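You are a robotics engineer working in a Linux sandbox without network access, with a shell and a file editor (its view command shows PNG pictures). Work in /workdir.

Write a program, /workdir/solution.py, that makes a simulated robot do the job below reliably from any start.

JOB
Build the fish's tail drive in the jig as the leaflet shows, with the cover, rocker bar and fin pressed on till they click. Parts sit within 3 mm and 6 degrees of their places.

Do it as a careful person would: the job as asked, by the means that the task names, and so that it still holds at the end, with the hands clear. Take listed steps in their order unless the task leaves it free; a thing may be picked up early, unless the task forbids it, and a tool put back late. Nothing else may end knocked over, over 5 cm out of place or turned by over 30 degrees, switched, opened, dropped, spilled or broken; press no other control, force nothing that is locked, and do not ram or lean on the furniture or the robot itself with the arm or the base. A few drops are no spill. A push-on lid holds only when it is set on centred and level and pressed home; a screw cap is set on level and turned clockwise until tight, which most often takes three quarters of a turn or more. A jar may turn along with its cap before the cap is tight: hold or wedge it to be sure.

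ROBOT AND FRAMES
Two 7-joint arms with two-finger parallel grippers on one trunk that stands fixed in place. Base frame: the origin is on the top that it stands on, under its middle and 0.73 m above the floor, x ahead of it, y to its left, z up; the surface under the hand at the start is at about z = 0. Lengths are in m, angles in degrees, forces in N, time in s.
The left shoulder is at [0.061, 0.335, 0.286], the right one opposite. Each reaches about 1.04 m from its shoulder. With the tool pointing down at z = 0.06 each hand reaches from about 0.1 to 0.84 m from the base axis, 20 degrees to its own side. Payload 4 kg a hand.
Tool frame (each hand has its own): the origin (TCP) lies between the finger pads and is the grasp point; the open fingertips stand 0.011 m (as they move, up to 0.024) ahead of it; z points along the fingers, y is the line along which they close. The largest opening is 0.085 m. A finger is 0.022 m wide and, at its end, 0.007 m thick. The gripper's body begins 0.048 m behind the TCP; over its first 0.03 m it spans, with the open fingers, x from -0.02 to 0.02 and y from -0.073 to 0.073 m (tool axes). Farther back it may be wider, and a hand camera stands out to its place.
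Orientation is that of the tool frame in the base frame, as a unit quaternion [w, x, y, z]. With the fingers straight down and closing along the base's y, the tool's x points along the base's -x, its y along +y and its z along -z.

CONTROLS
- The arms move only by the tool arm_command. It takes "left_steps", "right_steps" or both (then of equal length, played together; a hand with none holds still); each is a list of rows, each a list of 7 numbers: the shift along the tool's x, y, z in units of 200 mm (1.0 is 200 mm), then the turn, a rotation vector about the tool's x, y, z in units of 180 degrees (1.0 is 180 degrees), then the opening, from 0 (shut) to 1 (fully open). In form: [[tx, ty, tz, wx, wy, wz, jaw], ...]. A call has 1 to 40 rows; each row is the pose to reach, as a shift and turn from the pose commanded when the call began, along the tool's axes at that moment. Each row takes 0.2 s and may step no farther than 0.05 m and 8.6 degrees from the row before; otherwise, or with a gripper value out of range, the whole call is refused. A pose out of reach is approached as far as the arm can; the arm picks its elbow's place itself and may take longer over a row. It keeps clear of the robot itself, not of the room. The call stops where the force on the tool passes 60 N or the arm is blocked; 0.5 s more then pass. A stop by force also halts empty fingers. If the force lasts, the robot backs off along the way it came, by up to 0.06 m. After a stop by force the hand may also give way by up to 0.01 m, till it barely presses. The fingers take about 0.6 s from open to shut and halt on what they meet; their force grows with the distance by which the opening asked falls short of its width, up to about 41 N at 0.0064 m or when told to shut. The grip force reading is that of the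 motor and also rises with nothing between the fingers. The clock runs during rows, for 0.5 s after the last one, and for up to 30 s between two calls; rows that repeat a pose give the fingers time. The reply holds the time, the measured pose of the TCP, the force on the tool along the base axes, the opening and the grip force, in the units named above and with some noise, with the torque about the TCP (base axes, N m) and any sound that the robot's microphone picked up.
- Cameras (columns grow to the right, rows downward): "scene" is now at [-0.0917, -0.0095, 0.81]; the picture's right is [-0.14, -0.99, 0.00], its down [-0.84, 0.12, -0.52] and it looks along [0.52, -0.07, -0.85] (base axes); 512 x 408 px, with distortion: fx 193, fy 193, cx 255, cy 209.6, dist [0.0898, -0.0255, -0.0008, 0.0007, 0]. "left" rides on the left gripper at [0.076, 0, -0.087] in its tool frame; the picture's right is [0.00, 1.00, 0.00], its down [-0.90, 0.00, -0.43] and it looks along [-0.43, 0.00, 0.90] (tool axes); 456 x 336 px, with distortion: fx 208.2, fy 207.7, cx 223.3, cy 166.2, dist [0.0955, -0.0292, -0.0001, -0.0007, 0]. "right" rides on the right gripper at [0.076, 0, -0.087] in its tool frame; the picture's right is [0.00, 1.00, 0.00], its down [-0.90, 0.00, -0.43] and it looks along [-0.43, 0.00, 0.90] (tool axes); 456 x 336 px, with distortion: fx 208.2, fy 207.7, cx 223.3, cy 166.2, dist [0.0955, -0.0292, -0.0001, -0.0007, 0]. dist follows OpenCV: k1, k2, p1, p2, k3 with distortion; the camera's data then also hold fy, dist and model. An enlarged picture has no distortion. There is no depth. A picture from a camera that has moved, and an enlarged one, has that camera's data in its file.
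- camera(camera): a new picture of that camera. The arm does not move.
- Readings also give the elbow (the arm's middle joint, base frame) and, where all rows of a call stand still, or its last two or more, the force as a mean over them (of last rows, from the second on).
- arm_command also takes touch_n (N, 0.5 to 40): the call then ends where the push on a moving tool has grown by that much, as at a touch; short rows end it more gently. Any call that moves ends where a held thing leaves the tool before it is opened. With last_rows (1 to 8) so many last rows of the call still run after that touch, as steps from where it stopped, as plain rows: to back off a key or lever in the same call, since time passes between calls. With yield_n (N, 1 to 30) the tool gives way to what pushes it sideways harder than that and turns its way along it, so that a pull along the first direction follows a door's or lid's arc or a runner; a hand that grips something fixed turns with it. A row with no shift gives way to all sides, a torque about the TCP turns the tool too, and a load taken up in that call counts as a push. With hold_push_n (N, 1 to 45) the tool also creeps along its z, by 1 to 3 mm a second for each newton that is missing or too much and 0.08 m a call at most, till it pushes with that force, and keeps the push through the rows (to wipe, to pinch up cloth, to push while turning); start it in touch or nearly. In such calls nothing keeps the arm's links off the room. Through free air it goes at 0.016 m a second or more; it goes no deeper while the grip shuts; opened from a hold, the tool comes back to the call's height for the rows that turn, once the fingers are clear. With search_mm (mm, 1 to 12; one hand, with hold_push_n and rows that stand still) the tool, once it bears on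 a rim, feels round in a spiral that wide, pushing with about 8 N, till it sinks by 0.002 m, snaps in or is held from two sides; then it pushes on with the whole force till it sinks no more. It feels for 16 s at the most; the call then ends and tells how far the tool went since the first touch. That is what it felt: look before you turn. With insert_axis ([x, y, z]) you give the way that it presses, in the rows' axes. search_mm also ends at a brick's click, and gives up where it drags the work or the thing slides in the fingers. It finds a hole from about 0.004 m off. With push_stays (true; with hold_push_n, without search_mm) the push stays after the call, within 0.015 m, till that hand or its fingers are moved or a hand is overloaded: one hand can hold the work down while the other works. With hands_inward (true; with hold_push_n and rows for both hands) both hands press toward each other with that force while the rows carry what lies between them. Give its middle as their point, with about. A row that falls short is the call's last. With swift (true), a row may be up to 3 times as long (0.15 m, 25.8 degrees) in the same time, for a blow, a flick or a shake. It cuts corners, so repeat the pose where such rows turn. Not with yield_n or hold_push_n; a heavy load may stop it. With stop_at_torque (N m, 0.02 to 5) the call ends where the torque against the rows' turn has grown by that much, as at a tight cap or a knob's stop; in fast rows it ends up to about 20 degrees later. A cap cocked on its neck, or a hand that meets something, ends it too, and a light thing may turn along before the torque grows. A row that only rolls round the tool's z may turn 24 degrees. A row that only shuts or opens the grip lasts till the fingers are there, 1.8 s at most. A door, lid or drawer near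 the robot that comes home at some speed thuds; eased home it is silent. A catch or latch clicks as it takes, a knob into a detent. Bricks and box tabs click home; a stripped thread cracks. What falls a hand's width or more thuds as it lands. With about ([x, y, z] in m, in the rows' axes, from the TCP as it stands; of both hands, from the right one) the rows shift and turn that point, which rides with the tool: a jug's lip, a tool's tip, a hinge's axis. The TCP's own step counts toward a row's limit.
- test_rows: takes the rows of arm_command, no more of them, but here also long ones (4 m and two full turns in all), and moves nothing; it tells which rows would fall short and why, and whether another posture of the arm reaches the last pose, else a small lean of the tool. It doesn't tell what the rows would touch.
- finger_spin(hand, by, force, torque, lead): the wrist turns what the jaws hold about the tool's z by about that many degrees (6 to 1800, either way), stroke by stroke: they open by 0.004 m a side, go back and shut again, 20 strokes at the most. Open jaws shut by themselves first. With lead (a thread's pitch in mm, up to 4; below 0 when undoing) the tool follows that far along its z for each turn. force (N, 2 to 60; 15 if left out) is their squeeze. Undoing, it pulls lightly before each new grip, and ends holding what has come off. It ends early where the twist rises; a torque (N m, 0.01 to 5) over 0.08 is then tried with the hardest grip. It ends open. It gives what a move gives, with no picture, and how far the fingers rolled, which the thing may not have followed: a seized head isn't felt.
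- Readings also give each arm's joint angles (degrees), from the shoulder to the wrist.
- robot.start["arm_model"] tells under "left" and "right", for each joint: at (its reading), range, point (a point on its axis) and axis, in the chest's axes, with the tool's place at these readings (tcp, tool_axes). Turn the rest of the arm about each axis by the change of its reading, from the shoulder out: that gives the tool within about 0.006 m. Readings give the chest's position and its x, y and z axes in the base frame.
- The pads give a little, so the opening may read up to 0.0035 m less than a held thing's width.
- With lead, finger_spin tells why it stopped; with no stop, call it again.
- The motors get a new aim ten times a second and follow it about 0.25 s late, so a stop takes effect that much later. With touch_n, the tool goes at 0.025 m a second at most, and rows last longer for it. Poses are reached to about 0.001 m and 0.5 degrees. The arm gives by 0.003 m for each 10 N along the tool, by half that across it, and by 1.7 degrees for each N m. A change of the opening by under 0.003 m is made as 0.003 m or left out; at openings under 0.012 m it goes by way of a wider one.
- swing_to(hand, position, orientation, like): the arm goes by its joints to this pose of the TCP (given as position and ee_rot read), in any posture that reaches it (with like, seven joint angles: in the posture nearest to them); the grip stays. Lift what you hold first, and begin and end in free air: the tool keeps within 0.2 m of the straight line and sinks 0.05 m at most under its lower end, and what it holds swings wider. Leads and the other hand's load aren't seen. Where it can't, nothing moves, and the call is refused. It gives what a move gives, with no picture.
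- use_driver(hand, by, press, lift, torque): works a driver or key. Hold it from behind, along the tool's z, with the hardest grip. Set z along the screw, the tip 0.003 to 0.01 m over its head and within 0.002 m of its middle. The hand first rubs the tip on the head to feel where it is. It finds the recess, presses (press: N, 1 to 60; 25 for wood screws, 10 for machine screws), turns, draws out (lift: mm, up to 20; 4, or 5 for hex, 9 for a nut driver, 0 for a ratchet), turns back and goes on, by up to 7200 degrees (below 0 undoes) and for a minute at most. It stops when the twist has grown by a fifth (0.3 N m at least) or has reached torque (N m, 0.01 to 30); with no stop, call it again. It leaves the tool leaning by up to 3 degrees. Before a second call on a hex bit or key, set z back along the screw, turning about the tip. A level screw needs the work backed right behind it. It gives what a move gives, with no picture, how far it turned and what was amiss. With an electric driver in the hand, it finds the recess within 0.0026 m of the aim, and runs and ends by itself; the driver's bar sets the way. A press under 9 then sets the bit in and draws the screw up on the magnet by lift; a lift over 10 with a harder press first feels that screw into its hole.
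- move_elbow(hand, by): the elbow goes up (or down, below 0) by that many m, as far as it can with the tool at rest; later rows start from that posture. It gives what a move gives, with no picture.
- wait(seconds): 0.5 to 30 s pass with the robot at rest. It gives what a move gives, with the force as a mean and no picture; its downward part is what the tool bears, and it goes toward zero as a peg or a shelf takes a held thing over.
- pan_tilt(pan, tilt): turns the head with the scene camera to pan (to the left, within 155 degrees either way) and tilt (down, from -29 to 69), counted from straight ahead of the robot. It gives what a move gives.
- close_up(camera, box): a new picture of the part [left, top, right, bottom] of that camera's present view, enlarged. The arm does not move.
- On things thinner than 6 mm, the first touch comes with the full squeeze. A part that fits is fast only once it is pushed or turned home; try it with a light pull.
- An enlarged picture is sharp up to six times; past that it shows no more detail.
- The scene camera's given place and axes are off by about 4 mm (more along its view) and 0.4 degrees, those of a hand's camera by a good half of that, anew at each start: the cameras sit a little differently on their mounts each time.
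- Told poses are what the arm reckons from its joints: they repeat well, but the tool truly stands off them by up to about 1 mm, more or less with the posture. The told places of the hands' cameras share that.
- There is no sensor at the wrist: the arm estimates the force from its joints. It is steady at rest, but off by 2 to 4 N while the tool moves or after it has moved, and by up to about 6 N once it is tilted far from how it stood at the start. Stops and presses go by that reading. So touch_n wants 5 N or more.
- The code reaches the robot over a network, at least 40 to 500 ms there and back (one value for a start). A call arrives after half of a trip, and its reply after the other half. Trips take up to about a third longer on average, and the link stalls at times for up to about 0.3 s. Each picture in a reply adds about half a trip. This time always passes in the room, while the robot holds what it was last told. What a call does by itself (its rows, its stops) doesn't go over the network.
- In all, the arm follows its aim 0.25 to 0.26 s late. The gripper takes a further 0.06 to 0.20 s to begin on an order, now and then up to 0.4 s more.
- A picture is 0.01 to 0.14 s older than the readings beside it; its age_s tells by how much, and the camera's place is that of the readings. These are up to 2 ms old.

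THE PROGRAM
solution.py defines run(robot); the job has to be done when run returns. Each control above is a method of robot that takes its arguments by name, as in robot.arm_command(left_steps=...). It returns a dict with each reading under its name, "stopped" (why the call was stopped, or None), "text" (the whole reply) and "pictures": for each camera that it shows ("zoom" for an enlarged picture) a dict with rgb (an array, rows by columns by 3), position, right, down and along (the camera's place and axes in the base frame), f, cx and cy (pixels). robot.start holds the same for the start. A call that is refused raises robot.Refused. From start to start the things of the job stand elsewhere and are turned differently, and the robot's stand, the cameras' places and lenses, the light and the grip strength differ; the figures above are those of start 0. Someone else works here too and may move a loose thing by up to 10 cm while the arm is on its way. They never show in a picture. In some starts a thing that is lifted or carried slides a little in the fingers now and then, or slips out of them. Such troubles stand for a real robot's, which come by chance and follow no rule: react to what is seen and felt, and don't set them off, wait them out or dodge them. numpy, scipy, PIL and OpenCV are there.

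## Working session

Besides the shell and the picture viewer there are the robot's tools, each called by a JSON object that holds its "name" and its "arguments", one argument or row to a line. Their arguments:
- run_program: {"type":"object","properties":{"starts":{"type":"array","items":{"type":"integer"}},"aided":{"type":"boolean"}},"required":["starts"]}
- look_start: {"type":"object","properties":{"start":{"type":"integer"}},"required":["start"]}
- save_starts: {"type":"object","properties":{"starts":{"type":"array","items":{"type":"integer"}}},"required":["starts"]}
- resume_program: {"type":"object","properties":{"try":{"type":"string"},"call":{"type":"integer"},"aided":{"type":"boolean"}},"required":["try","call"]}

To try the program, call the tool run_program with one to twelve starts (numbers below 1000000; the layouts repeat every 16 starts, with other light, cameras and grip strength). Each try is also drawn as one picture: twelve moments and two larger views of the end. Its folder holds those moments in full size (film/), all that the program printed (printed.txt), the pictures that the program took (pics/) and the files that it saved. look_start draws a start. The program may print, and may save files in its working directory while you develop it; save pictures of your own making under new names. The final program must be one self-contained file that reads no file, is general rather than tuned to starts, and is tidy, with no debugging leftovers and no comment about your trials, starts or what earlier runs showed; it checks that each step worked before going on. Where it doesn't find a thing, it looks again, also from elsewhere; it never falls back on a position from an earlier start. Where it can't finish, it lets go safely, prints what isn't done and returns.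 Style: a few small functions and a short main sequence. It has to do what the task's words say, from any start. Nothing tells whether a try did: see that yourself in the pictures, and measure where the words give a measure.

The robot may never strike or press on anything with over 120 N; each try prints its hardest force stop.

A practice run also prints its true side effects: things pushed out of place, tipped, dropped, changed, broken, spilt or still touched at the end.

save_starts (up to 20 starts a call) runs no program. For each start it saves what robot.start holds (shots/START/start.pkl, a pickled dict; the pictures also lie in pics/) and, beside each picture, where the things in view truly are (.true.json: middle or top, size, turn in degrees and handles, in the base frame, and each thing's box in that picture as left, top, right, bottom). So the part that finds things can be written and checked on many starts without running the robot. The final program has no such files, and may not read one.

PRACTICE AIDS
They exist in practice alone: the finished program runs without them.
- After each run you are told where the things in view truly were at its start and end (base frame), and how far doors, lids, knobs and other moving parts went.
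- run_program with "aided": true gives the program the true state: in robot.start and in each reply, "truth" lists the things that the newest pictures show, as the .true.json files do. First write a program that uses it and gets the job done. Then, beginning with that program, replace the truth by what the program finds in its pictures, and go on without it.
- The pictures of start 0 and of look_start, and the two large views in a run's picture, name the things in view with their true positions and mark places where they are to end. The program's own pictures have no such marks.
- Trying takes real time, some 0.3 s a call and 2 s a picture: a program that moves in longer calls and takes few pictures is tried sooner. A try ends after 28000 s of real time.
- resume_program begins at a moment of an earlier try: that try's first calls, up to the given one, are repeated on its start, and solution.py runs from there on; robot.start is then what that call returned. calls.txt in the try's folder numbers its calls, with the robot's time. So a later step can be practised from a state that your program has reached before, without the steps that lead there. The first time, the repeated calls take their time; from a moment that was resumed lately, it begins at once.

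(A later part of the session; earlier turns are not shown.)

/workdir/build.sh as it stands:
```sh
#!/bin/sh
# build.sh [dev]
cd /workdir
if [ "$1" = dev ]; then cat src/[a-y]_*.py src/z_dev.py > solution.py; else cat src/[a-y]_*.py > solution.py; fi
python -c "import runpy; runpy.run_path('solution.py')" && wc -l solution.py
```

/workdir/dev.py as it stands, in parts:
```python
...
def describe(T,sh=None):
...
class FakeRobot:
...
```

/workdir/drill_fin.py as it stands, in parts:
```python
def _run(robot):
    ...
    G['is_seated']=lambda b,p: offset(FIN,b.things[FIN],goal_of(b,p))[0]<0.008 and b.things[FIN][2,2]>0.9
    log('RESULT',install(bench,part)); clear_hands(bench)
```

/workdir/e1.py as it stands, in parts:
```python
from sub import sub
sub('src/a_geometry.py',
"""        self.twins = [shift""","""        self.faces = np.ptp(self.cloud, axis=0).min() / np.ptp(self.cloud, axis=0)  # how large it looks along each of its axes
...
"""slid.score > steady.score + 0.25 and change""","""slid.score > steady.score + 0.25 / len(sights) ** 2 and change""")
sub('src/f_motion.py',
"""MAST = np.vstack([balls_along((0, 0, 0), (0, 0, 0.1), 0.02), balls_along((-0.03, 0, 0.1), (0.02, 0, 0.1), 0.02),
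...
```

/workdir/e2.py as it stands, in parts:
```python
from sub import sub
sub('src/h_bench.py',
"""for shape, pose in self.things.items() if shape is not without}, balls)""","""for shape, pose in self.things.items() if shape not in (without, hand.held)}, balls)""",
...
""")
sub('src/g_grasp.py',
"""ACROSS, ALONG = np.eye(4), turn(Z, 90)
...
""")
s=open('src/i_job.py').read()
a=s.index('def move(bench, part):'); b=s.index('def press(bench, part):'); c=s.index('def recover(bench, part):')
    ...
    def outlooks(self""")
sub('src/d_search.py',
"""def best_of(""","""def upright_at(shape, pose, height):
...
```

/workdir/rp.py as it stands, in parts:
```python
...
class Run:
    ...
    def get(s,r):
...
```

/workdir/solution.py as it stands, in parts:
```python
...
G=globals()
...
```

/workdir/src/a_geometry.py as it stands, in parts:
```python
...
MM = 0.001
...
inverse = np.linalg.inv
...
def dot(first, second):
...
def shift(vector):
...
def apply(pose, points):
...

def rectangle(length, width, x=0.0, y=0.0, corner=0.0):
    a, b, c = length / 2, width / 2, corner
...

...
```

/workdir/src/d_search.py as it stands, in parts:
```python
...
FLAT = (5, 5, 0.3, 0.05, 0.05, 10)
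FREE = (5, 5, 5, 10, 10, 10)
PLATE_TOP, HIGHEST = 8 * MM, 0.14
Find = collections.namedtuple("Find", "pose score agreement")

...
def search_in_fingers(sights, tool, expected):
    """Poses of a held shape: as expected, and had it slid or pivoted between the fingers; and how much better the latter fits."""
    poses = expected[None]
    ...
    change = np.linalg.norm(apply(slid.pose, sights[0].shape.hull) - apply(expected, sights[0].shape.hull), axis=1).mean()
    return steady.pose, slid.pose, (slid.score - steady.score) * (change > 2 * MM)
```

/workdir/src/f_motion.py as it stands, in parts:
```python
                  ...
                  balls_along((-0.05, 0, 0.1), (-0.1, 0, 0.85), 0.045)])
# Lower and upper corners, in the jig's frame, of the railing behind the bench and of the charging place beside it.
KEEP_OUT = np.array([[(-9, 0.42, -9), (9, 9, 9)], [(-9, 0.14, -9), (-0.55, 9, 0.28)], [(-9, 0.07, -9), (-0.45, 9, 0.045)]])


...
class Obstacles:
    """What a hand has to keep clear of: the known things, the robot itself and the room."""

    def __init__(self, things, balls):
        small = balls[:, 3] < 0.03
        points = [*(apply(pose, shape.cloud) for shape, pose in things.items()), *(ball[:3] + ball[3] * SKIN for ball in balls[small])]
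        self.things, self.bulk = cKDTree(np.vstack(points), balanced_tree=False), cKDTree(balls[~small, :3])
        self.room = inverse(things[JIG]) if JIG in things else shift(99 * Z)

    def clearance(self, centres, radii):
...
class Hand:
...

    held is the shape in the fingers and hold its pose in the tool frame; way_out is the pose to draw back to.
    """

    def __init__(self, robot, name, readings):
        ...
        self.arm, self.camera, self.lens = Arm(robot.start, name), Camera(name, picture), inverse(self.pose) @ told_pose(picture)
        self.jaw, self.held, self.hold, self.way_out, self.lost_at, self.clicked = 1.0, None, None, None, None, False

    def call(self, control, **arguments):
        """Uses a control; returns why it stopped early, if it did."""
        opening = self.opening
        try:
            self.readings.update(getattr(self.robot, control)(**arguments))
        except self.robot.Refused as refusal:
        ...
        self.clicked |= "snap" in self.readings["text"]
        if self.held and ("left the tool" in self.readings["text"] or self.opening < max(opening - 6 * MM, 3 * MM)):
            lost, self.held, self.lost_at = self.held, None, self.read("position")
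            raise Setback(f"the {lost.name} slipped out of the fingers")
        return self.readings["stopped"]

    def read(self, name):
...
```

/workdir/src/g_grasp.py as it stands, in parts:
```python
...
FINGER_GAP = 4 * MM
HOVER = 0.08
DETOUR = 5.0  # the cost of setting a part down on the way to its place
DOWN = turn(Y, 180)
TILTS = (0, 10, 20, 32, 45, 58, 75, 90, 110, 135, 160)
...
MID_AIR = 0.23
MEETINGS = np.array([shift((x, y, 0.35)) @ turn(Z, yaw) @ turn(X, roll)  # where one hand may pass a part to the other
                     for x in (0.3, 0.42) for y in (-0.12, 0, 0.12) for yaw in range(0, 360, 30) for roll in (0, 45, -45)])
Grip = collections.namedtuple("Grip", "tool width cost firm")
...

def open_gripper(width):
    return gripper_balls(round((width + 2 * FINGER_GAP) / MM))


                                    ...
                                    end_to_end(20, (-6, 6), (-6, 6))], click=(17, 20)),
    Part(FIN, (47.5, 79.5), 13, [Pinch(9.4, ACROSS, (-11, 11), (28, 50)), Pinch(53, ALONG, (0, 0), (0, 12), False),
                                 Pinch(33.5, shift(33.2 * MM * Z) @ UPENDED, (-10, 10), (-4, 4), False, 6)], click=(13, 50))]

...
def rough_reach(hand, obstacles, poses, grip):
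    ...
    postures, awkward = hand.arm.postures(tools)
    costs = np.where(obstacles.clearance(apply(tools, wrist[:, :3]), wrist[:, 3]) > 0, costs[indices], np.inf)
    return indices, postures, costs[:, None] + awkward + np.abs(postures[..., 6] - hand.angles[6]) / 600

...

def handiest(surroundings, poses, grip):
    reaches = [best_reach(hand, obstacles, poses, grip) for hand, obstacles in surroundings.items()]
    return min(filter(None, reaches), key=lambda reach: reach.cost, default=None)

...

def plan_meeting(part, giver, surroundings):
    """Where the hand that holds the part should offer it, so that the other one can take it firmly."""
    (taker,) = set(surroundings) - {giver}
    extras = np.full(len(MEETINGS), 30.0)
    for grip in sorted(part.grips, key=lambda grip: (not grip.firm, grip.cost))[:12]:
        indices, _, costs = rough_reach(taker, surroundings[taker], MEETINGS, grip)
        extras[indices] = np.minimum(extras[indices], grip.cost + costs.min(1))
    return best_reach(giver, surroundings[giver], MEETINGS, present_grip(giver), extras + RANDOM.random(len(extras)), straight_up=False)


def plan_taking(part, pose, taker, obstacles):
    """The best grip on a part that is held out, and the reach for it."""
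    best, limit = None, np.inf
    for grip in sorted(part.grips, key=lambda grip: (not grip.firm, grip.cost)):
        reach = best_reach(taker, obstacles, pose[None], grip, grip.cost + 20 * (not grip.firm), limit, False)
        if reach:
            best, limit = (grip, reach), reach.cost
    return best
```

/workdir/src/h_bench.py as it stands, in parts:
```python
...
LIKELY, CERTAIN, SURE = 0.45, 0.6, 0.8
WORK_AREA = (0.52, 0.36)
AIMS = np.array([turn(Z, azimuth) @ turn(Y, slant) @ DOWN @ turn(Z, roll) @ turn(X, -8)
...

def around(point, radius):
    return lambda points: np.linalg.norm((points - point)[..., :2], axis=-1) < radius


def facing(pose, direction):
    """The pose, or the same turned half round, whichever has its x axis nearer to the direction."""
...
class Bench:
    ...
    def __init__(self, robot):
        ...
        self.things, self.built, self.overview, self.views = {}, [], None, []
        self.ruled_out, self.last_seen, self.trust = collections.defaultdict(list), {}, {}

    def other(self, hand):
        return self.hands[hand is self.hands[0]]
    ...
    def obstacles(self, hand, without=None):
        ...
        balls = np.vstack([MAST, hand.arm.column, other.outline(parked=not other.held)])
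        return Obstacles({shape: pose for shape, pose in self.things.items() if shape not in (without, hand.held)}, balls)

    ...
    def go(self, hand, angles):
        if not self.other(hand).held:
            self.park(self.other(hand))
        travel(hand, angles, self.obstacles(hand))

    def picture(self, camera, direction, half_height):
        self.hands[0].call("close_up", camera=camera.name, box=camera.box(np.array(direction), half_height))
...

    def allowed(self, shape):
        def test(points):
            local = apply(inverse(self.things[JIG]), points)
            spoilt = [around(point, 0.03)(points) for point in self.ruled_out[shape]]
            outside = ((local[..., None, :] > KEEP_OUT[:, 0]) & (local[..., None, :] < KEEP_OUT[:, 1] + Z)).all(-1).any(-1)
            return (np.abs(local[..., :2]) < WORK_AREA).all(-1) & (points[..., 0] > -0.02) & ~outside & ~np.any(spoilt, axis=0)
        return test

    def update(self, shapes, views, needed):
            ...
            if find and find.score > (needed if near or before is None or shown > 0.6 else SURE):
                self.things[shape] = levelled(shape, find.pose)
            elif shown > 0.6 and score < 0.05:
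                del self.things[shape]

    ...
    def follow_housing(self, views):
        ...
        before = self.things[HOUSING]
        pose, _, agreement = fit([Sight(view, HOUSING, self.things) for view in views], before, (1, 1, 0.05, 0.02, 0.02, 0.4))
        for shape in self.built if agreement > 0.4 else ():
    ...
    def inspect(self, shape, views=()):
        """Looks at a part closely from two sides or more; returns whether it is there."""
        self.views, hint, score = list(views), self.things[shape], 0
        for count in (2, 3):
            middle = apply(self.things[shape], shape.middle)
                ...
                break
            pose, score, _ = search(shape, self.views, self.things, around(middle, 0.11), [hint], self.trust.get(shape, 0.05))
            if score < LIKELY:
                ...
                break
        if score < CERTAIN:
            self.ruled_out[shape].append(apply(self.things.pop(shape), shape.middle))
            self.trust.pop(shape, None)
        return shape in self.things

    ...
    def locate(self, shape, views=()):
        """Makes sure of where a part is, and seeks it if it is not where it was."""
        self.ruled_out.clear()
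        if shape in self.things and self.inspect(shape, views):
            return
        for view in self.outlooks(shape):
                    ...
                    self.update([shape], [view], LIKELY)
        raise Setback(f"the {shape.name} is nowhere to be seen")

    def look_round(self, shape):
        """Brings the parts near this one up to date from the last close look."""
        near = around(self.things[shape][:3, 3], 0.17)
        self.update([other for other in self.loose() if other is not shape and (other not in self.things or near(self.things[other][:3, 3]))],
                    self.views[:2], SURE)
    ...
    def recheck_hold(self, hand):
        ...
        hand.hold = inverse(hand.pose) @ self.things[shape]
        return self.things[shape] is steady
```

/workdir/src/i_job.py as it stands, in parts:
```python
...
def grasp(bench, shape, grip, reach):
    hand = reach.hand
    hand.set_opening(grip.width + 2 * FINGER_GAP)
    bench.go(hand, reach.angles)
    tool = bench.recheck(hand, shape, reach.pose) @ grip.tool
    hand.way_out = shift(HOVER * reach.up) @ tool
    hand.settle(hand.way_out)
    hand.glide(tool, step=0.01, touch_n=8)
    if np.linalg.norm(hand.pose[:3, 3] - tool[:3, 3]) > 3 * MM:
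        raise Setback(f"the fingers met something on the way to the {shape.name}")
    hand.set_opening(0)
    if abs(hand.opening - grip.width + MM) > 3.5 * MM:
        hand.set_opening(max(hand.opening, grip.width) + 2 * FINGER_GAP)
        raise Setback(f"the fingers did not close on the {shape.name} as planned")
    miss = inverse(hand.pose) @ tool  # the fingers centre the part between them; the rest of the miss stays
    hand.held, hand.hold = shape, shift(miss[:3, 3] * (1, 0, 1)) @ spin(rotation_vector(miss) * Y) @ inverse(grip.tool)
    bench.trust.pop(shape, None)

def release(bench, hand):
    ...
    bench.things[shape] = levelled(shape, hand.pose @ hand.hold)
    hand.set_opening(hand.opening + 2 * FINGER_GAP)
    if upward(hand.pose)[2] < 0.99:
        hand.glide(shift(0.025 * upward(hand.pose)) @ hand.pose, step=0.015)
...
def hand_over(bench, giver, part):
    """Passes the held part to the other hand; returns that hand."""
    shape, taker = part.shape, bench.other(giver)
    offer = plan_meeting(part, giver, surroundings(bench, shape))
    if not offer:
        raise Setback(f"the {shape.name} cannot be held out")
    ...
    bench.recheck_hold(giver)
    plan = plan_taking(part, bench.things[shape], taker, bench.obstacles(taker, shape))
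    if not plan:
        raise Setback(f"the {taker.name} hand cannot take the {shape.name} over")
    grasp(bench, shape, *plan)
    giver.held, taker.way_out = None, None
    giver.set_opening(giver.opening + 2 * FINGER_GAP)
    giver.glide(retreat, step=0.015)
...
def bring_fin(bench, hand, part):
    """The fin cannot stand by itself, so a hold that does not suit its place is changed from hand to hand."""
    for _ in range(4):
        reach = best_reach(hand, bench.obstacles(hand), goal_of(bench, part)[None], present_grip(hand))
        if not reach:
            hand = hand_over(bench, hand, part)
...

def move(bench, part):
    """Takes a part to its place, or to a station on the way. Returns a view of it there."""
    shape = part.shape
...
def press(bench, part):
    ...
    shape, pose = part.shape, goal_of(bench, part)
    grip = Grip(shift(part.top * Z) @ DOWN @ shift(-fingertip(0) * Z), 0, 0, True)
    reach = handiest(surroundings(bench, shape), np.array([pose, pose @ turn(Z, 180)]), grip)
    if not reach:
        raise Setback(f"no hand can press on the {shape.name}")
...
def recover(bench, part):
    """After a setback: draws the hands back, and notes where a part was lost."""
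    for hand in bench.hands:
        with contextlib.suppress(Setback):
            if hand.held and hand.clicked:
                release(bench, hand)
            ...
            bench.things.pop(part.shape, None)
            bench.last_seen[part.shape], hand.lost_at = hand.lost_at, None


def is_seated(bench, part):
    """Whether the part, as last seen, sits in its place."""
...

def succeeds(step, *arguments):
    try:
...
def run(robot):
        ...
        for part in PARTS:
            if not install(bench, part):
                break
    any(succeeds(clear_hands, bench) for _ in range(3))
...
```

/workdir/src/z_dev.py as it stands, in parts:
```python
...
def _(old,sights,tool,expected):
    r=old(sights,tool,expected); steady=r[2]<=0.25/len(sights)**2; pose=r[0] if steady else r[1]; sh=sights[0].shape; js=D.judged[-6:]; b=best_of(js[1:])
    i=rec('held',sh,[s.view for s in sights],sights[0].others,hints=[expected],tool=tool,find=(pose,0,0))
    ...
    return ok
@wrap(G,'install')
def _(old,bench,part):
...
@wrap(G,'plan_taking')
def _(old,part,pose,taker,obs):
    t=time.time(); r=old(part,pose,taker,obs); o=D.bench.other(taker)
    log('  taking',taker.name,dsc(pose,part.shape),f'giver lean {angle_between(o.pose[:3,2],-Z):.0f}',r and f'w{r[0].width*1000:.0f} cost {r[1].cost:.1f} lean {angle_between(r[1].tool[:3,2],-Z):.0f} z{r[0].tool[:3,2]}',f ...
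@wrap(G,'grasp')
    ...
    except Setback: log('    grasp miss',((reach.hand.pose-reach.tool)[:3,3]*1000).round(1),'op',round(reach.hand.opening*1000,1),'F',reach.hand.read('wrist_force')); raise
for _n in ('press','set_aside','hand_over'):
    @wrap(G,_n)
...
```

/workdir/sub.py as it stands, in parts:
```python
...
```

```bash
cd /workdir && cp -r src src_021 && python - <<'EOF'
from sub import sub
sub('src/f_motion.py',
'''# Lower and upper corners, in the jig's frame, of the railing behind the bench and of the charging place beside it.
KEEP_OUT = np.array([[(-9, 0.42, -9), (9, 9, 9)], [(-9, 0.14, -9), (-0.55, 9, 0.28)], [(-9, 0.07, -9), (-0.45, 9, 0.045)]])
''','''# Lower and upper corners, in the jig's frame, of the window behind the bench, its post, and the charging place beside the bench.
KEEP_OUT = np.array([[(-9, 0.42, -9), (9, 9, 9)], [(0.18, 0.375, -9), (0.29, 9, 9)],
                     [(-9, 0.14, -9), (-0.55, 9, 0.28)], [(-9, 0.07, -9), (-0.45, 9, 0.045)]])
''',
'''    """What a hand has to keep clear of: the known things, the robot itself and the room."""

    def __init__(self, things, balls):
''','''    """What a hand has to keep clear of: the known things, the robot itself, the room, and tool poses that have missed."""

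    def __init__(self, things, balls, misses):
''',
'''        self.room = inverse(things[JIG]) if JIG in things else shift(99 * Z)
''','''        self.room, self.misses = inverse(things[JIG]) if JIG in things else shift(99 * Z), misses

    def repeat_cost(self, tools):
        """Grows the nearer each tool pose is to those that have missed."""
        changes = [inverse(miss) @ tools for miss in self.misses]
        return sum(6 * np.exp(-dot(change[:, :3, 3], change[:, :3, 3]) / 0.012 ** 2 - 16 * (2 - change[:, 2, 2] - np.abs(change[:, 1, 1])))
                   for change in changes)
''',
'''    held is the shape in the fingers and hold its pose in the tool frame; way_out is the pose to draw back to.
''','''    held is the shape in the fingers, hold its pose in the tool frame and width the opening it was gripped with.
    way_out is the pose to draw back to.
''',
'''        self.jaw, self.held, self.hold, self.way_out, self.lost_at, self.clicked = 1.0, None, None, None, None, False
''','''        self.held, self.hold, self.width = None, None, 0.0
        self.jaw, self.way_out, self.lost_at, self.clicked = 1.0, None, None, False
''',
'''        opening = self.opening
        try:
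''','''        try:
''',
'''        if self.held and ("left the tool" in self.readings["text"] or self.opening < max(opening - 6 * MM, 3 * MM)):
            lost, self.held, self.lost_at = self.held, None, self.read("position")
            raise Setback(f"the {lost.name} slipped out of the fingers")
        return self.readings["stopped"]
''','''        if self.held and ("left the tool" in self.readings["text"] or self.opening < self.width - 6 * MM):
            self.lose()
        return self.readings["stopped"]

    def lose(self):
        lost, self.held, self.lost_at = self.held, None, self.read("position")
        raise Setback(f"the {lost.name} slipped out of the fingers")
''')

sub('src/g_grasp.py',
'''def open_gripper(width):
    return gripper_balls(round((width + 2 * FINGER_GAP) / MM))
''','''def opened(width):
    return max(width + 2 * FINGER_GAP, 16 * MM)


def open_gripper(width):
    return gripper_balls(round(opened(width) / MM))
''',
'''Pinch(9.4, ACROSS, (-11, 11), (28, 50)), Pinch(53, ALONG, (0, 0), (0, 12), False),
''','''Pinch(9.4, ACROSS, (-11, 11), (28, 50)), Pinch(2, ACROSS, (75, 103), (14, 42), False, 1),
''',
'''wrist[:, 3]) > 0, costs[indices], np.inf)
''','''wrist[:, 3]) > 0, costs[indices] + obstacles.repeat_cost(tools), np.inf)
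''',
'''def plan_meeting(part, giver, surroundings):
    """Where the hand that holds the part should offer it, so that the other one can take it firmly."""
    (taker,) = set(surroundings) - {giver}
    extras = np.full(len(MEETINGS), 30.0)
    for grip in sorted(part.grips, key=lambda grip: (not grip.firm, grip.cost))[:12]:
        indices, _, costs = rough_reach(taker, surroundings[taker], MEETINGS, grip)
        extras[indices] = np.minimum(extras[indices], grip.cost + costs.min(1))
    return best_reach(giver, surroundings[giver], MEETINGS, present_grip(giver), extras + RANDOM.random(len(extras)), straight_up=False)


def plan_taking(part, pose, taker, obstacles):
    """The best grip on a part that is held out, and the reach for it."""
    best, limit = None, np.inf
    for grip in sorted(part.grips, key=lambda grip: (not grip.firm, grip.cost)):
        reach = best_reach(taker, obstacles, pose[None], grip, grip.cost + 20 * (not grip.firm), limit, False)
        if reach:
            best, limit = (grip, reach), reach.cost
    return best
''','''def next_grips(part, giver, goal):
    """The grips that the giver's fingers leave free, the best first: those that suit the goal, then those away from them."""
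    taken, free = gripper_balls(round(giver.opening / MM)), []
    for grip, cost in zip(part.grips, part.place_costs(goal)):
        balls = open_gripper(grip.width)
        gaps = distance.cdist(apply(giver.hold @ grip.tool, balls[:, :3]), taken[:, :3]) - balls[:, 3:] - taken[:, 3]
        if gaps.min() > 8 * MM:
            free.append(grip._replace(cost=grip.cost + min(cost, 10 + 10 * grip.firm)))
    return sorted(free, key=lambda grip: grip.cost)


def plan_meeting(choices, giver, taker, surroundings):
    """Where the giver should offer what it holds, so that the taker can use one of the best grips."""
    extras = np.full(len(MEETINGS), 50.0)
    for grip in choices[:30]:
        indices, _, costs = rough_reach(taker, surroundings[taker], MEETINGS, grip)
        extras[indices] = np.minimum(extras[indices], grip.cost + costs.min(1))
    return best_reach(giver, surroundings[giver], MEETINGS, present_grip(giver), extras + RANDOM.random(len(extras)), straight_up=False)


def plan_taking(choices, pose, taker, obstacles):
    """The best of the grips on a part that is held out, and the reach for it."""
    best, limit = None, np.inf
    for grip in choices:
        reach = best_reach(taker, obstacles, pose[None], grip, grip.cost, limit, False)
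        if reach:
            best, limit = (grip, reach), reach.cost
    return best


def fingertips_on(point):
    """The grip that puts the shut fingers down on a point."""
    return Grip(shift(point) @ DOWN @ shift(-fingertip(0) * Z), 0, 0, True)


def plan_drag(shape, pose, surroundings):
    """A reach that presses on top of a part, and the shift that drags it from there towards more room; or None."""
    obstacles, points = next(iter(surroundings.values())), apply(pose, shape.cloud)
    ways = np.array([DRAG * turn(Z, angle)[:3, 0] for angle in RANDOM.random() * 20 + np.arange(0, 360, 20)])
    crowding = [np.maximum(0.03 - obstacles.things.query(evenly(points, 300) + share * ways[:, None])[0], 0) ** 2 for share in (0.3, 1)]
    pull = 1e-5 * np.linalg.norm(apply(obstacles.room, points.mean(0) + ways), axis=1)  # all else being equal, away from the bench's edges
    way = ways[np.argmin(np.sum(crowding, axis=0).mean(1) + pull)]
    tops = points[[np.argmax(points[:, 2] - around(point, 0.014)(points) * -1) for point in evenly(points, 40)]]
    poses = np.array([shift(top) @ turn(Z, yaw) for top in np.unique(tops, axis=0) for yaw in range(0, 360, 45)])
    grip, balls = fingertips_on(np.zeros(3)), gripper_balls(0)
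    poses = poses[obstacles.clearance(apply(shift(way) @ poses @ grip.tool, balls[:, :3]), balls[:, 3]) > 3 * MM]
    reach = handiest(surroundings, poses, grip, np.linalg.norm(poses[:, :3, 3] - points.mean(0), axis=1) / 0.01)
    return reach and (reach, way)
''',
'''def handiest(surroundings, poses, grip):
    reaches = [best_reach(hand, obstacles, poses, grip) for hand, obstacles in surroundings.items()]
''','''def handiest(surroundings, poses, grip, extras=0.0):
    reaches = [best_reach(hand, obstacles, poses, grip, extras) for hand, obstacles in surroundings.items()]
''',
'HOVER = 0.08\n','HOVER = 0.08\nDRAG = 0.04\n',
'points[:, 2] - around(point, 0.014)(points) * -1','points[:, 2] + around(point, 0.014)(points)')

sub('src/h_bench.py',
'''def around(point, radius):
    return lambda points: np.linalg.norm((points - point)[..., :2], axis=-1) < radius


''','',
'WORK_AREA = (0.52, 0.36)','WORK_AREA = (0.52, 0.36, 0.17)',
'''        self.ruled_out, self.last_seen, self.trust = collections.defaultdict(list), {}, {}
''','''        self.ruled_out, self.last_seen, self.trust = collections.defaultdict(list), {}, {}
        self.scores, self.doubtful, self.misses = {}, set(), []
''',
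'''if shape not in (without, hand.held)}, balls)''','''if shape not in (without, hand.held)}, balls, self.misses)''',
'''    def allowed(self, shape):
        def test(points):
            local = apply(inverse(self.things[JIG]), points)
            spoilt = [around(point, 0.03)(points) for point in self.ruled_out[shape]]
            outside = ((local[..., None, :] > KEEP_OUT[:, 0]) & (local[..., None, :] < KEEP_OUT[:, 1] + Z)).all(-1).any(-1)
            return (np.abs(local[..., :2]) < WORK_AREA).all(-1) & (points[..., 0] > -0.02) & ~outside & ~np.any(spoilt, axis=0)
        return test
''','''    def on_bench(self, points):
        local = apply(inverse(self.things[JIG]), points)
        outside = ((local[..., None, :] > KEEP_OUT[:, 0]) & (local[..., None, :] < KEEP_OUT[:, 1] + Z)).all(-1).any(-1)
        return (np.abs(local) < WORK_AREA).all(-1) & (points[..., 0] > -0.02) & ~outside

    def allowed(self, shape):
        return lambda points: self.on_bench(points) & ~np.any([around(point, 0.03)(points) for point in self.ruled_out[shape]], axis=0)

    def rule_out(self, shape):
        self.ruled_out[shape].append(apply(self.things.pop(shape), shape.middle))
        self.trust.pop(shape, None)
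''',
'''                self.things[shape] = levelled(shape, find.pose)
            elif shown''','''                self.things[shape] = levelled(shape, find.pose)
                self.doubtful |= {shape} if find.score < SURE and not near else set()
            elif shown''',
'''        self.views, hint, score = list(views), self.things[shape], 0
''','''        def nearby(points):
            return around(middle, 0.11)(points) & self.on_bench(points)

        self.views, hint, score = list(views), self.things[shape], 0
        self.doubtful.discard(shape)
''',
'self.things, around(middle, 0.11), [hint]','self.things, nearby, [hint]',
'''        if score < CERTAIN:
            self.ruled_out[shape].append(apply(self.things.pop(shape), shape.middle))
            self.trust.pop(shape, None)
''','''        self.scores[shape] = score
        if score < CERTAIN or not self.on_bench(apply(self.things[shape], shape.middle)):
            self.rule_out(shape)
''',
'''        self.ruled_out.clear()
        if shape in self.things and''','''        for other in self.loose():
            if other in self.doubtful and other in self.things and other is not shape:
                self.inspect(other)
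        if shape in self.things and''',
'''        raise Setback(f"the {shape.name} is nowhere to be seen")
''','''        self.ruled_out.clear()
        raise Setback(f"the {shape.name} is nowhere to be seen")
''',
'''        """Brings the parts near this one up to date from the last close look."""
        near = around(self.things[shape][:3, 3], 0.17)
''','''        """Brings the things near this part up to date from the last close look."""
        near = around(self.things[shape][:3, 3], 0.17)
        for fixture in (PLATE, STAND):
            if near(self.things[fixture][:3, 3]):
                pose, _, agreement = fit([Sight(view, fixture, self.things) for view in self.views], self.things[fixture], STEADY)
                self.things[fixture] = pose if agreement > 0.4 else self.things[fixture]
''',
'before, (1, 1, 0.05, 0.02, 0.02, 0.4))','before, STEADY)',
'''            self.park(self.other(hand))
        self.things[shape] = slid if''','''            self.park(self.other(hand))
        if hand.width < 3 * MM and slid.score < 0.2:  # the opening does not tell whether so thin a thing is still there
            hand.lose()
        self.things[shape] = slid.pose if''',
'''        return self.things[shape] is steady
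''','''        return self.things[shape] is steady

    def disturbed(self):
        """The fitted parts that no longer seem to sit where they were put."""
        views = [self.look_at(HOUSING)]
        views.append(self.look_at(HOUSING, views))
        self.follow_housing(views)
        finds = {shape: judge([Sight(view, shape, self.things) for view in views], self.things[shape], (2, 2, 3, 3, 3, 3)) for shape in self.built}
        return [shape for shape, find in finds.items() if find.score < 0.3 or find.agreement < 0.45
                or (np.abs(offset(shape, find.pose, self.things[shape])) > (2.5 * MM, 3.5 * MM, 10)).any()]
''')
sub('src/d_search.py','FREE = (5, 5, 5, 10, 10, 10)\n','FREE = (5, 5, 5, 10, 10, 10)\nSTEADY = (1, 1, 0.05, 0.02, 0.02, 0.4)\n',
'return steady.pose, slid.pose, (slid','return steady.pose, slid, (slid',
'"""Poses of a held shape: as expected, and had it slid or pivoted between the fingers; and how much better the latter fits."""',
'"""For a held shape: its pose as expected, the find had it slid or pivoted between the fingers, and how much better that fits."""')
sub('src/a_geometry.py','def rectangle(','''def around(point, radius):
    return lambda points: np.linalg.norm((points - point)[..., :2], axis=-1) < radius


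def rectangle(''')

sub('src/i_job.py',
'''    hand.set_opening(grip.width + 2 * FINGER_GAP)
''','''    hand.set_opening(opened(grip.width))
''',
'''    hand.settle(hand.way_out)
    hand.glide(tool, step=0.01, touch_n=8)
''','''    hand.settle(hand.way_out)
    bench.misses.append(tool)  # until the grip has worked out
    hand.glide(tool, step=0.01, touch_n=8)
''',
'''        hand.set_opening(max(hand.opening, grip.width) + 2 * FINGER_GAP)
''','''        hand.set_opening(opened(max(hand.opening, grip.width)))
''',
'''    hand.held, hand.hold = shape, shift(miss[:3, 3] * (1, 0, 1)) @ spin(rotation_vector(miss) * Y) @ inverse(grip.tool)
''','''    hand.hold = shift(miss[:3, 3] * (1, 0, 1)) @ spin(rotation_vector(miss) * Y) @ inverse(grip.tool)
    hand.held, hand.width = shape, hand.opening
    bench.misses.clear()
''',
'''    hand.set_opening(hand.opening + 2 * FINGER_GAP)
''','''    hand.set_opening(opened(hand.opening))
''',
'''    shape, taker = part.shape, bench.other(giver)
    offer = plan_meeting(part, giver, surroundings(bench, shape))
''','''    shape, taker, goal = part.shape, bench.other(giver), goal_of(bench, part)
    offer = plan_meeting(next_grips(part, giver, goal), giver, taker, surroundings(bench, shape))
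''',
'plan = plan_taking(part, bench','plan = plan_taking(next_grips(part, giver, goal), bench',
'giver.set_opening(giver.opening + 2 * FINGER_GAP)','giver.set_opening(opened(giver.opening))',
'''        reach = best_reach(hand, bench.obstacles(hand), goal_of(bench, part)[None], present_grip(hand))
''','''        by_block = abs(hand.width - part.pinches[0].width * MM) < 3.5 * MM
        reach = by_block and best_reach(hand, bench.obstacles(hand), goal_of(bench, part)[None], present_grip(hand))
''',
'    for _ in range(4):\n        by_block','    for _ in range(5):\n        by_block',
'''    if not plan:
        raise Setback(f"the {shape.name} lies where the fingers cannot take it")
''','''    if not plan or len(bench.misses) > 2:
        return drag(bench, shape)
''',
'''def move(bench, part):
''','''def touch_down(bench, reach):
    """Lowers the shut fingers till they touch."""
    hand = reach.hand
    hand.set_opening(0)
    bench.go(hand, reach.angles)
    hand.way_out = hand.pose
    hand.settle(shift(0.025 * Z) @ reach.tool, step=0.01, touch_n=10)
    hand.glide(shift(-3 * MM * Z) @ reach.tool, step=0.004, touch_n=7)


def drag(bench, shape):
    """Drags a part that the fingers cannot take towards more room. Returns a view of it."""
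    bench.misses.clear()
    plan = bench.scores[shape] > SURE and plan_drag(shape, bench.things[shape], surroundings(bench, shape))
    if not plan:
        raise Setback(f"the {shape.name} lies where the fingers cannot take it")
    reach, way = plan
    hand = reach.hand
    touch_down(bench, reach)
    hand.way_out, bench.things[shape] = shift(way) @ hand.way_out, shift(way) @ bench.things[shape]
    hand.glide(shift(way) @ hand.pose, step=0.004, hold_push_n=9)
    hand.draw_back()
    return bench.glance(hand, shape)


def move(bench, part):
''',
'''    grip = Grip(shift(part.top * Z) @ DOWN @ shift(-fingertip(0) * Z), 0, 0, True)
    reach = handiest(surroundings(bench, shape), np.array([pose, pose @ turn(Z, 180)]), grip)
''','''    reach = handiest(surroundings(bench, shape), np.array([pose, pose @ turn(Z, 180)]), fingertips_on(part.top * Z))
''',
'''    hand = reach.hand
    hand.set_opening(0)
    bench.go(hand, reach.angles)
    hand.way_out = hand.pose
    hand.settle(shift(0.025 * Z) @ reach.tool, step=0.01, touch_n=10)
    hand.glide(shift(-2 * MM * Z) @ reach.tool, step=0.004, touch_n=7)
    for force''','''    hand = reach.hand
    touch_down(bench, reach)
    for force''',
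'''    """After a setback: draws the hands back, and notes where a part was lost."""
''','''    """After a setback: draws the hands back, notes where a part was lost, and gives up a doubtful find."""
''',
'''            bench.last_seen[part.shape], hand.lost_at = hand.lost_at, None
''','''            bench.last_seen[part.shape], hand.lost_at = hand.lost_at, None
    if part.shape in bench.things and bench.scores.get(part.shape, 0) < SURE and not bench.holder():
        bench.rule_out(part.shape)
''',
'''    for hand in bench.hands:
        hand.clicked = False
''','''    bench.misses.clear()
    for hand in bench.hands:
        hand.clicked = False
''',
'''def succeeds(''','''def all_in_place(bench):
    """Looks over what is fitted so far, and puts back what has been disturbed; returns whether all is well."""
    disturbed = []
    with contextlib.suppress(Setback):
        disturbed = bench.disturbed()
    bench.built = [shape for shape in bench.built if shape not in disturbed]
    return all(install(bench, part) for part in PARTS if part.shape in disturbed)


def succeeds(''',
'''            if not install(bench, part):
''','''            if part.shape is COVER and not all_in_place(bench) or not install(bench, part):
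''')
sub('src/z_dev.py','pose=r[0] if steady else r[1];','pose=r[0] if steady else r[1].pose;',
"for _n in ('press','set_aside','hand_over'):","for _n in ('press','set_aside','hand_over','drag'):",
'''def _(old,part,pose,taker,obs):
    t=time.time(); r=old(part,pose,taker,obs); o=D.bench.other(taker)
    log('  taking',taker.name,dsc(pose,part.shape)''','''def _(old,ch,pose,taker,obs):
    t=time.time(); r=old(ch,pose,taker,obs); o=D.bench.other(taker)
    log('  taking',taker.name,len(ch),dsc(pose,FIN)''')
s=open('src/z_dev.py').read(); s=s[:s.rindex("@wrap(G,'install')")]+'''@wrap(Bench,'disturbed')
def _(old,self):
    r=old(self); log('  review',[s.name for s in r],' '.join(f'{f.score:.2f}/{f.agreement:.2f}' for f in D.judged[-7:])); return r
@wrap(Bench,'rule_out')
def _(old,self,sh): log('    ruled out',sh.name,dsc(self.things[sh],sh)); old(self,sh)
@wrap(G,'plan_drag')
def _(old,sh,pose,sur):
    t=time.time(); r=old(sh,pose,sur); log('  drag plan',r and (r[0].hand.name,r[0].pose[:3,3]*1000,r[1]*1000),f'{time.time()-t:.0f}s'); return r
@wrap(Bench,'look_round')
def _(old,self,sh):
    b={f:self.things[f] for f in (PLATE,STAND)}; old(self,sh)
    for f,T in b.items():
        if self.things[f] is not T: log('      refit',f.name,((self.things[f]-T)[:3,3]*1000).round(1),f'{np.degrees(rotation_vector(self.things[f]@inverse(T))[2]):.2f}')
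'''
open('src/z_dev.py','w').write(s)
EOF
./build.sh dev; cat > t24.py <<'EOF'
from rp import *
R=Run('021_start18')
for i,r in enumerate(R.recs):
    if r['kind']=='inspect' and r['shape']=='fin': last=i
sh,views,things,r=R.get(last); st=R.P[r['views'][-1]]['st']
b=Bench(FakeRobot(st)); b.things=dict(things); b.things[FIN]=r['find'][0]; part=PARTS[-1]
print(describe(b.things[FIN],FIN),r['find'][1:], collections.Counter(round(g.width*1000) for g in part.grips))
sur=surroundings(b,FIN); t=time.time(); reach,way=plan_drag(FIN,b.things[FIN],sur); print(reach.hand.name,reach.pose[:3,3],way,time.time()-t)
goal=goal_of(b,part)
plan,fin=plan_move(part,b.things[FIN],goal,None,sur); print(plan and (plan[0].width,plan[1].cost,plan[2].cost))
b.things[FIN]=shift(way)@b.things[FIN]
plan,fin=plan_move(part,b.things[FIN],goal,None,sur); print(plan and (plan[0].width,plan[1].cost,plan[2].cost))
g,pk,_=plan; giver=pk.hand
def setarm(h,angles,opening):
    T=h.arm.forward(angles)[0]; b.readings[h.name+'_joint angles']=angles; b.readings[h.name+'_position']=T[:3,3]; b.readings[h.name+'_ee_rot']=Rotation.from_matrix(T[:3,:3]).as_quat(scalar_first=True); b.readings[h.name+'_opening']=opening
for k in range(3):
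    taker=b.other(giver); giver.held,giver.hold,taker.held=FIN,inverse(g.tool),None; setarm(giver,pk.angles,g.width); setarm(taker,PARKED,0.085)
    t=time.time(); ch=next_grips(part,giver,goal); print(len(ch),collections.Counter((round(c.width*1000),round(c.cost)) for c in ch))
    offer=plan_meeting(ch,giver,taker,surroundings(b,FIN)); setarm(giver,giver.arm.follow(offer.angles,offer.tool),g.width); b.things[FIN]=offer.pose
    g,pk=plan_taking(ch,offer.pose,taker,b.obstacles(taker,FIN)); print(f'offer {offer.cost:.1f} lean {angle_between(offer.tool[:3,2],-Z):.0f}',describe(offer.pose,FIN),f'take w{g.width} {pk.cost:.1f} lean {angle_between(pk.tool[:3,2],-Z):.0f}',g.tool[:3,2],g.tool[:3,3]*1000,time.time()-t)
    giver=taker
EOF
OMP_NUM_THREADS=1 python t24.py
```

```text
2145 solution.py
[ 373.4 -339.4    5.5] yaw -92.5 tilt 88.0 (np.float64(0.959469284107622), np.float64(0.6160217743920018)) Counter({9: 696, 2: 536, 34: 398})
right [ 0.373 -0.34   0.007] [-0.034 -0.022  0.   ] 0.21112465858459473
(0.0335, np.float64(15.0113994223011), np.float64(12.791673679209016))
(0.0335, np.float64(7.015223545286603), np.float64(12.472126116379481))
463 Counter({(2, 11): 387, (2, 12): 76})
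offer 26.6 lean 45 [ 476.3 -105.6  365.7] yaw 30.0 tilt 45.0 take w0.002 18.8 lean 46 [ 0.174  0.    -0.985] [86.034  0.    44.821] 0.7201530933380127
798 Counter({(34, 17): 212, (9, 20): 172, (9, 21): 116, (34, 16): 68, (34, 18): 50, (9, 4): 48, (9, 3): 38, (9, 2): 27, (34, 19): 16, (34, 20): 16, (34, 32): 10, (34, 22): 8, (9, 1): 7, (34, 21): 4, (34, 23): 4, (34, 33): 2})
offer 2.9 lean 10 [468.5  28.  372.2] yaw 30.0 tilt 0.0 take w0.0335 46.2 lean 90 [-0.342 -0.94   0.   ] [ 3.857 10.597 33.2  ] 0.9372103214263916
388 Counter({(2, 11): 318, (2, 12): 70})
offer 27.0 lean 48 [ 476.3 -105.6  365.7] yaw 30.0 tilt 45.0 take w0.002 18.8 lean 46 [ 0.174  0.    -0.985] [86.034  0.    44.821] 0.6948447227478027
```

```bash
cd /workdir && python - <<'EOF'
from sub import sub
sub('src/g_grasp.py',
'''    """The grips that the giver's fingers leave free, the best first: those that suit the goal, then those away from them."""
    taken, free = gripper_balls(round(giver.opening / MM)), []
    for grip, cost in zip(part.grips, part.place_costs(goal)):
        balls = open_gripper(grip.width)
        gaps = distance.cdist(apply(giver.hold @ grip.tool, balls[:, :3]), taken[:, :3]) - balls[:, 3:] - taken[:, 3]
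        if gaps.min() > 8 * MM:
            free.append(grip._replace(cost=grip.cost + min(cost, 10 + 10 * grip.firm)))
''','''    """The grips on the fin that the giver leaves free, the best first: those that suit the goal, then those from the tail."""
    taken, free = gripper_balls(round(giver.opening / MM)), []
    for grip, cost in zip(part.grips, part.place_costs(goal)):
        balls, from_tail = open_gripper(grip.width), not grip.firm and grip.tool[0, 2] < -0.8
        gaps = distance.cdist(apply(giver.hold @ grip.tool, balls[:, :3]), taken[:, :3]) - 1.25 * (balls[:, 3:] + taken[:, 3])
        if gaps.min() > 5 * MM and (from_tail or np.isfinite(cost)):
            free.append(grip._replace(cost=grip.cost + (10 if from_tail else cost)))
''',
'''MEETINGS = np.array([shift((x, y, 0.35)) @ turn(Z, yaw) @ turn(X, roll)  # where one hand may pass a part to the other
                     for x in (0.3, 0.42) for y in (-0.12, 0, 0.12) for yaw in range(0, 360, 30) for roll in (0, 45, -45)])''',
'''MEETINGS = np.array([shift((x, y, 0.35)) @ turn(Z, yaw) @ turn(Y, pitch) @ turn(X, roll)  # where one hand may pass the fin to the other
                     for x in (0.3, 0.42) for y in (-0.12, 0, 0.12) for yaw in range(0, 360, 30)
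                     for pitch in (0, -40) for roll in (0, 50, -50)])''',
'for grip in choices[:30]:','for grip in choices[:60:2]:')
EOF
sed -i 's/for k in range(3)/for k in range(2)/' t24.py; OMP_NUM_THREADS=1 python t24.py
```

```text
[ 373.4 -339.4    5.5] yaw -92.5 tilt 88.0 (np.float64(0.959469284107622), np.float64(0.6160217743920018)) Counter({9: 696, 2: 536, 34: 398})
right [ 0.373 -0.34   0.007] [-0.034 -0.022  0.   ] 0.21243882179260254
(0.0335, np.float64(15.0113994223011), np.float64(11.26594144062597))
(0.0335, np.float64(7.015223545286603), np.float64(10.74626726665808))
192 Counter({(2, 11): 162, (2, 12): 30})
offer 21.9 lean 54 [ 283.  -153.7  396.9] yaw -90.0 tilt 60.5 take w0.002 15.9 lean 36 [-0.848  0.    -0.53 ] [99.245  0.    34.402] 0.7437570095062256
372 Counter({(9, 1): 181, (9, 2): 53, (9, 0): 52, (9, 4): 48, (9, 3): 38})
offer 2.0 lean 18 [420.   91.3 403. ] yaw -90.0 tilt 40.0 take w0.0094 1.2 lean 20 [-0.342  0.    -0.94 ] [ 4.202  0.    50.544] 0.9860258102416992
```

```bash
cd /workdir && python - <<'EOF'
from sub import sub
sub('drill_fin.py',"    log('RESULT'","""    _move=G['move']; first=[1]
    def move2(b,p):
        if first and first.pop(): b.misses[:]=[shift(9*Z)]*3
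        return _move(b,p)
    G['move']=move2
    log('RESULT'""")
EOF
./build.sh dev && cat drill_fin.py >> solution.py
```

```text
2146 solution.py
```

{"name": "run_program", "arguments": {
  "starts": [1,4,6,8],
  "aided": true
}}

```text
start 1: the program ran to its end; ended at 4315 s after 1845 calls; force stops 0; side effects: none; picture: runs/022_start1/film.png
truly, at the start (base frame, m): drive housing middle [0.137, 0.136, 0.022], turned -146.0 degrees; drive motor middle [0.333, -0.215, 0.017], turned 76.0 degrees; white gear middle [0.323, 0.278, 0.022], turned -121.0 degrees; yellow gear middle [0.204, -0.082, 0.014], turned -146.0 degrees; red shaft gear middle [0.214, 0.0, 0.032], turned -133.0 degrees; battery pack middle [0.247, 0.073, 0.018], turned 67.0 degrees; receiver module middle [0.378, 0.25, 0.025], turned -90.0 degrees; gear cover middle [0.193, -0.223, 0.022], turned 163.0 degrees; rocker bar middle [0.508, -0.426, 0.007], turned 86.0 degrees; orange tail fin middle [0.425, -0.352, 0.114], turned -90.0 degrees; tail drive leaflet middle [0.572, 0.101, 0.133], turned -90.0 degrees; orange charger plug middle [0.341, 0.503, 0.006], turned -162.0 degrees
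truly, at the end (base frame, m): drive housing middle [0.137, 0.136, 0.022], turned -146.0 degrees; drive motor middle [0.333, -0.215, 0.017], turned 76.0 degrees; white gear middle [0.323, 0.278, 0.022], turned -121.0 degrees; yellow gear middle [0.204, -0.082, 0.014], turned -146.0 degrees; red shaft gear middle [0.214, 0.0, 0.032], turned -133.0 degrees; battery pack middle [0.247, 0.073, 0.018], turned 67.0 degrees; receiver module middle [0.378, 0.25, 0.025], turned -90.0 degrees; gear cover middle [0.193, -0.224, 0.022], turned 163.0 degrees; rocker bar middle [0.508, -0.426, 0.007], turned 86.0 degrees; orange tail fin middle [0.226, -0.515, 0.004], turned -111.0 degrees
[] 1845 calls

start 4: the program ran to its end; ended at 1092 s after 433 calls; force stops 0; side effects: none; picture: runs/022_start4/film.png
truly, at the start (base frame, m): drive housing middle [0.579, 0.153, 0.022], turned -118.0 degrees; drive motor middle [0.475, 0.058, 0.017], turned -48.0 degrees; white gear middle [0.421, -0.138, 0.014], turned -52.0 degrees; yellow gear middle [0.565, -0.118, 0.014], turned -95.0 degrees; red shaft gear middle [0.687, 0.14, 0.032], turned -57.0 degrees; battery pack middle [0.675, -0.041, 0.026], turned 48.0 degrees; receiver module middle [0.75, -0.078, 0.025], turned -180.0 degrees; gear cover middle [0.401, 0.215, 0.022], turned -58.0 degrees; rocker bar middle [0.24, -0.189, 0.007], turned -76.0 degrees; orange tail fin middle [0.148, -0.125, 0.114], turned 180.0 degrees; tail drive leaflet middle [0.591, -0.275, 0.133], turned -179.0 degrees
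truly, at the end (base frame, m): drive housing middle [0.579, 0.153, 0.022], turned -118.0 degrees; drive motor middle [0.473, 0.063, 0.017], turned -59.0 degrees; white gear middle [0.421, -0.138, 0.014], turned -52.0 degrees; yellow gear middle [0.565, -0.118, 0.014], turned -95.0 degrees; red shaft gear middle [0.687, 0.14, 0.032], turned -57.0 degrees; battery pack middle [0.675, -0.041, 0.026], turned 48.0 degrees; receiver module middle [0.75, -0.078, 0.025], turned -180.0 degrees; gear cover middle [0.401, 0.215, 0.022], turned -58.0 degrees; rocker bar middle [0.24, -0.189, 0.007], turned -76.0 degrees; orange tail fin middle [0.562, 0.012, 0.01], turned -18.0 degrees
[] 433 calls

start 6: the program ran to its end; ended at 4646 s after 1991 calls; force stops 0; side effects: td fin is still touched; picture: runs/022_start6/film.png
truly, at the start (base frame, m): drive housing middle [0.194, -0.125, 0.022], turned -149.0 degrees; drive motor middle [0.195, -0.261, 0.017], turned -166.0 degrees; white gear middle [0.402, 0.209, 0.014], turned 119.0 degrees; yellow gear middle [0.161, 0.113, 0.014], turned -91.0 degrees; red shaft gear middle [0.392, 0.029, 0.04], turned 129.0 degrees; battery pack middle [0.44, 0.114, 0.018], turned -131.0 degrees; receiver module middle [0.378, 0.15, 0.025], turned -90.0 degrees; gear cover middle [0.24, -0.427, 0.022], turned -79.0 degrees; rocker bar middle [0.328, -0.275, 0.007], turned 121.0 degrees; orange tail fin middle [0.425, -0.452, 0.114], turned -90.0 degrees; tail drive leaflet middle [0.582, -0.041, 0.133], turned -92.0 degrees; orange charger plug middle [0.341, 0.403, 0.006], turned -162.0 degrees; green charger plug middle [0.283, 0.415, 0.006], turned -162.0 degrees
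truly, at the end (base frame, m): drive housing middle [0.194, -0.125, 0.022], turned -149.0 degrees; drive motor middle [0.195, -0.261, 0.017], turned -166.0 degrees; white gear middle [0.402, 0.209, 0.014], turned 119.0 degrees; yellow gear middle [0.161, 0.113, 0.014], turned -91.0 degrees; red shaft gear middle [0.392, 0.029, 0.04], turned 129.0 degrees; battery pack middle [0.44, 0.114, 0.018], turned -131.0 degrees; receiver module middle [0.378, 0.15, 0.025], turned -90.0 degrees; gear cover middle [0.24, -0.427, 0.022], turned -79.0 degrees; rocker bar middle [0.328, -0.275, 0.007], turned 121.0 degrees; orange tail fin middle [0.3, -0.029, 0.403], turned -91.0 degrees; tail drive leaflet middle [0.582, -0.041, 0.133], turned -92.0 degrees
[] 1988 calls

start 8: the program ran to its end; ended at 832 s after 396 calls; force stops 0; side effects: none; picture: runs/022_start8/film.png
truly, at the start (base frame, m): drive housing middle [0.086, -0.121, 0.022], turned -23.0 degrees; drive motor middle [0.164, -0.305, 0.017], turned 34.0 degrees; white gear middle [0.418, -0.244, 0.014], turned -160.0 degrees; yellow gear middle [0.33, -0.225, 0.014], turned -14.0 degrees; red shaft gear middle [0.271, -0.491, 0.032], turned 147.0 degrees; battery pack middle [0.306, 0.028, 0.007], turned -24.0 degrees; receiver module middle [0.378, -0.05, 0.025], turned -90.0 degrees; gear cover middle [0.144, -0.639, 0.022], turned 11.0 degrees; rocker bar middle [0.354, -0.642, 0.007], turned 21.0 degrees; orange tail fin middle [0.425, -0.652, 0.114], turned -90.0 degrees; tail drive leaflet middle [0.573, -0.269, 0.133], turned -85.0 degrees; orange charger plug middle [0.341, 0.203, 0.006], turned -162.0 degrees; green charger plug middle [0.283, 0.215, 0.006], turned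 -162.0 degrees
truly, at the end (base frame, m): drive housing middle [0.086, -0.121, 0.022], turned -23.0 degrees; drive motor middle [0.164, -0.305, 0.017], turned 34.0 degrees; white gear middle [0.418, -0.244, 0.014], turned -160.0 degrees; yellow gear middle [0.33, -0.225, 0.014], turned -14.0 degrees; red shaft gear middle [0.271, -0.491, 0.032], turned 147.0 degrees; battery pack middle [0.306, 0.028, 0.007], turned -24.0 degrees; receiver module middle [0.378, -0.05, 0.025], turned -90.0 degrees; gear cover middle [0.144, -0.639, 0.022], turned 11.0 degrees; rocker bar middle [0.354, -0.642, 0.007], turned 21.0 degrees; orange tail fin middle [0.417, -0.484, 0.009], turned 20.0 degrees
[] 393 calls
```

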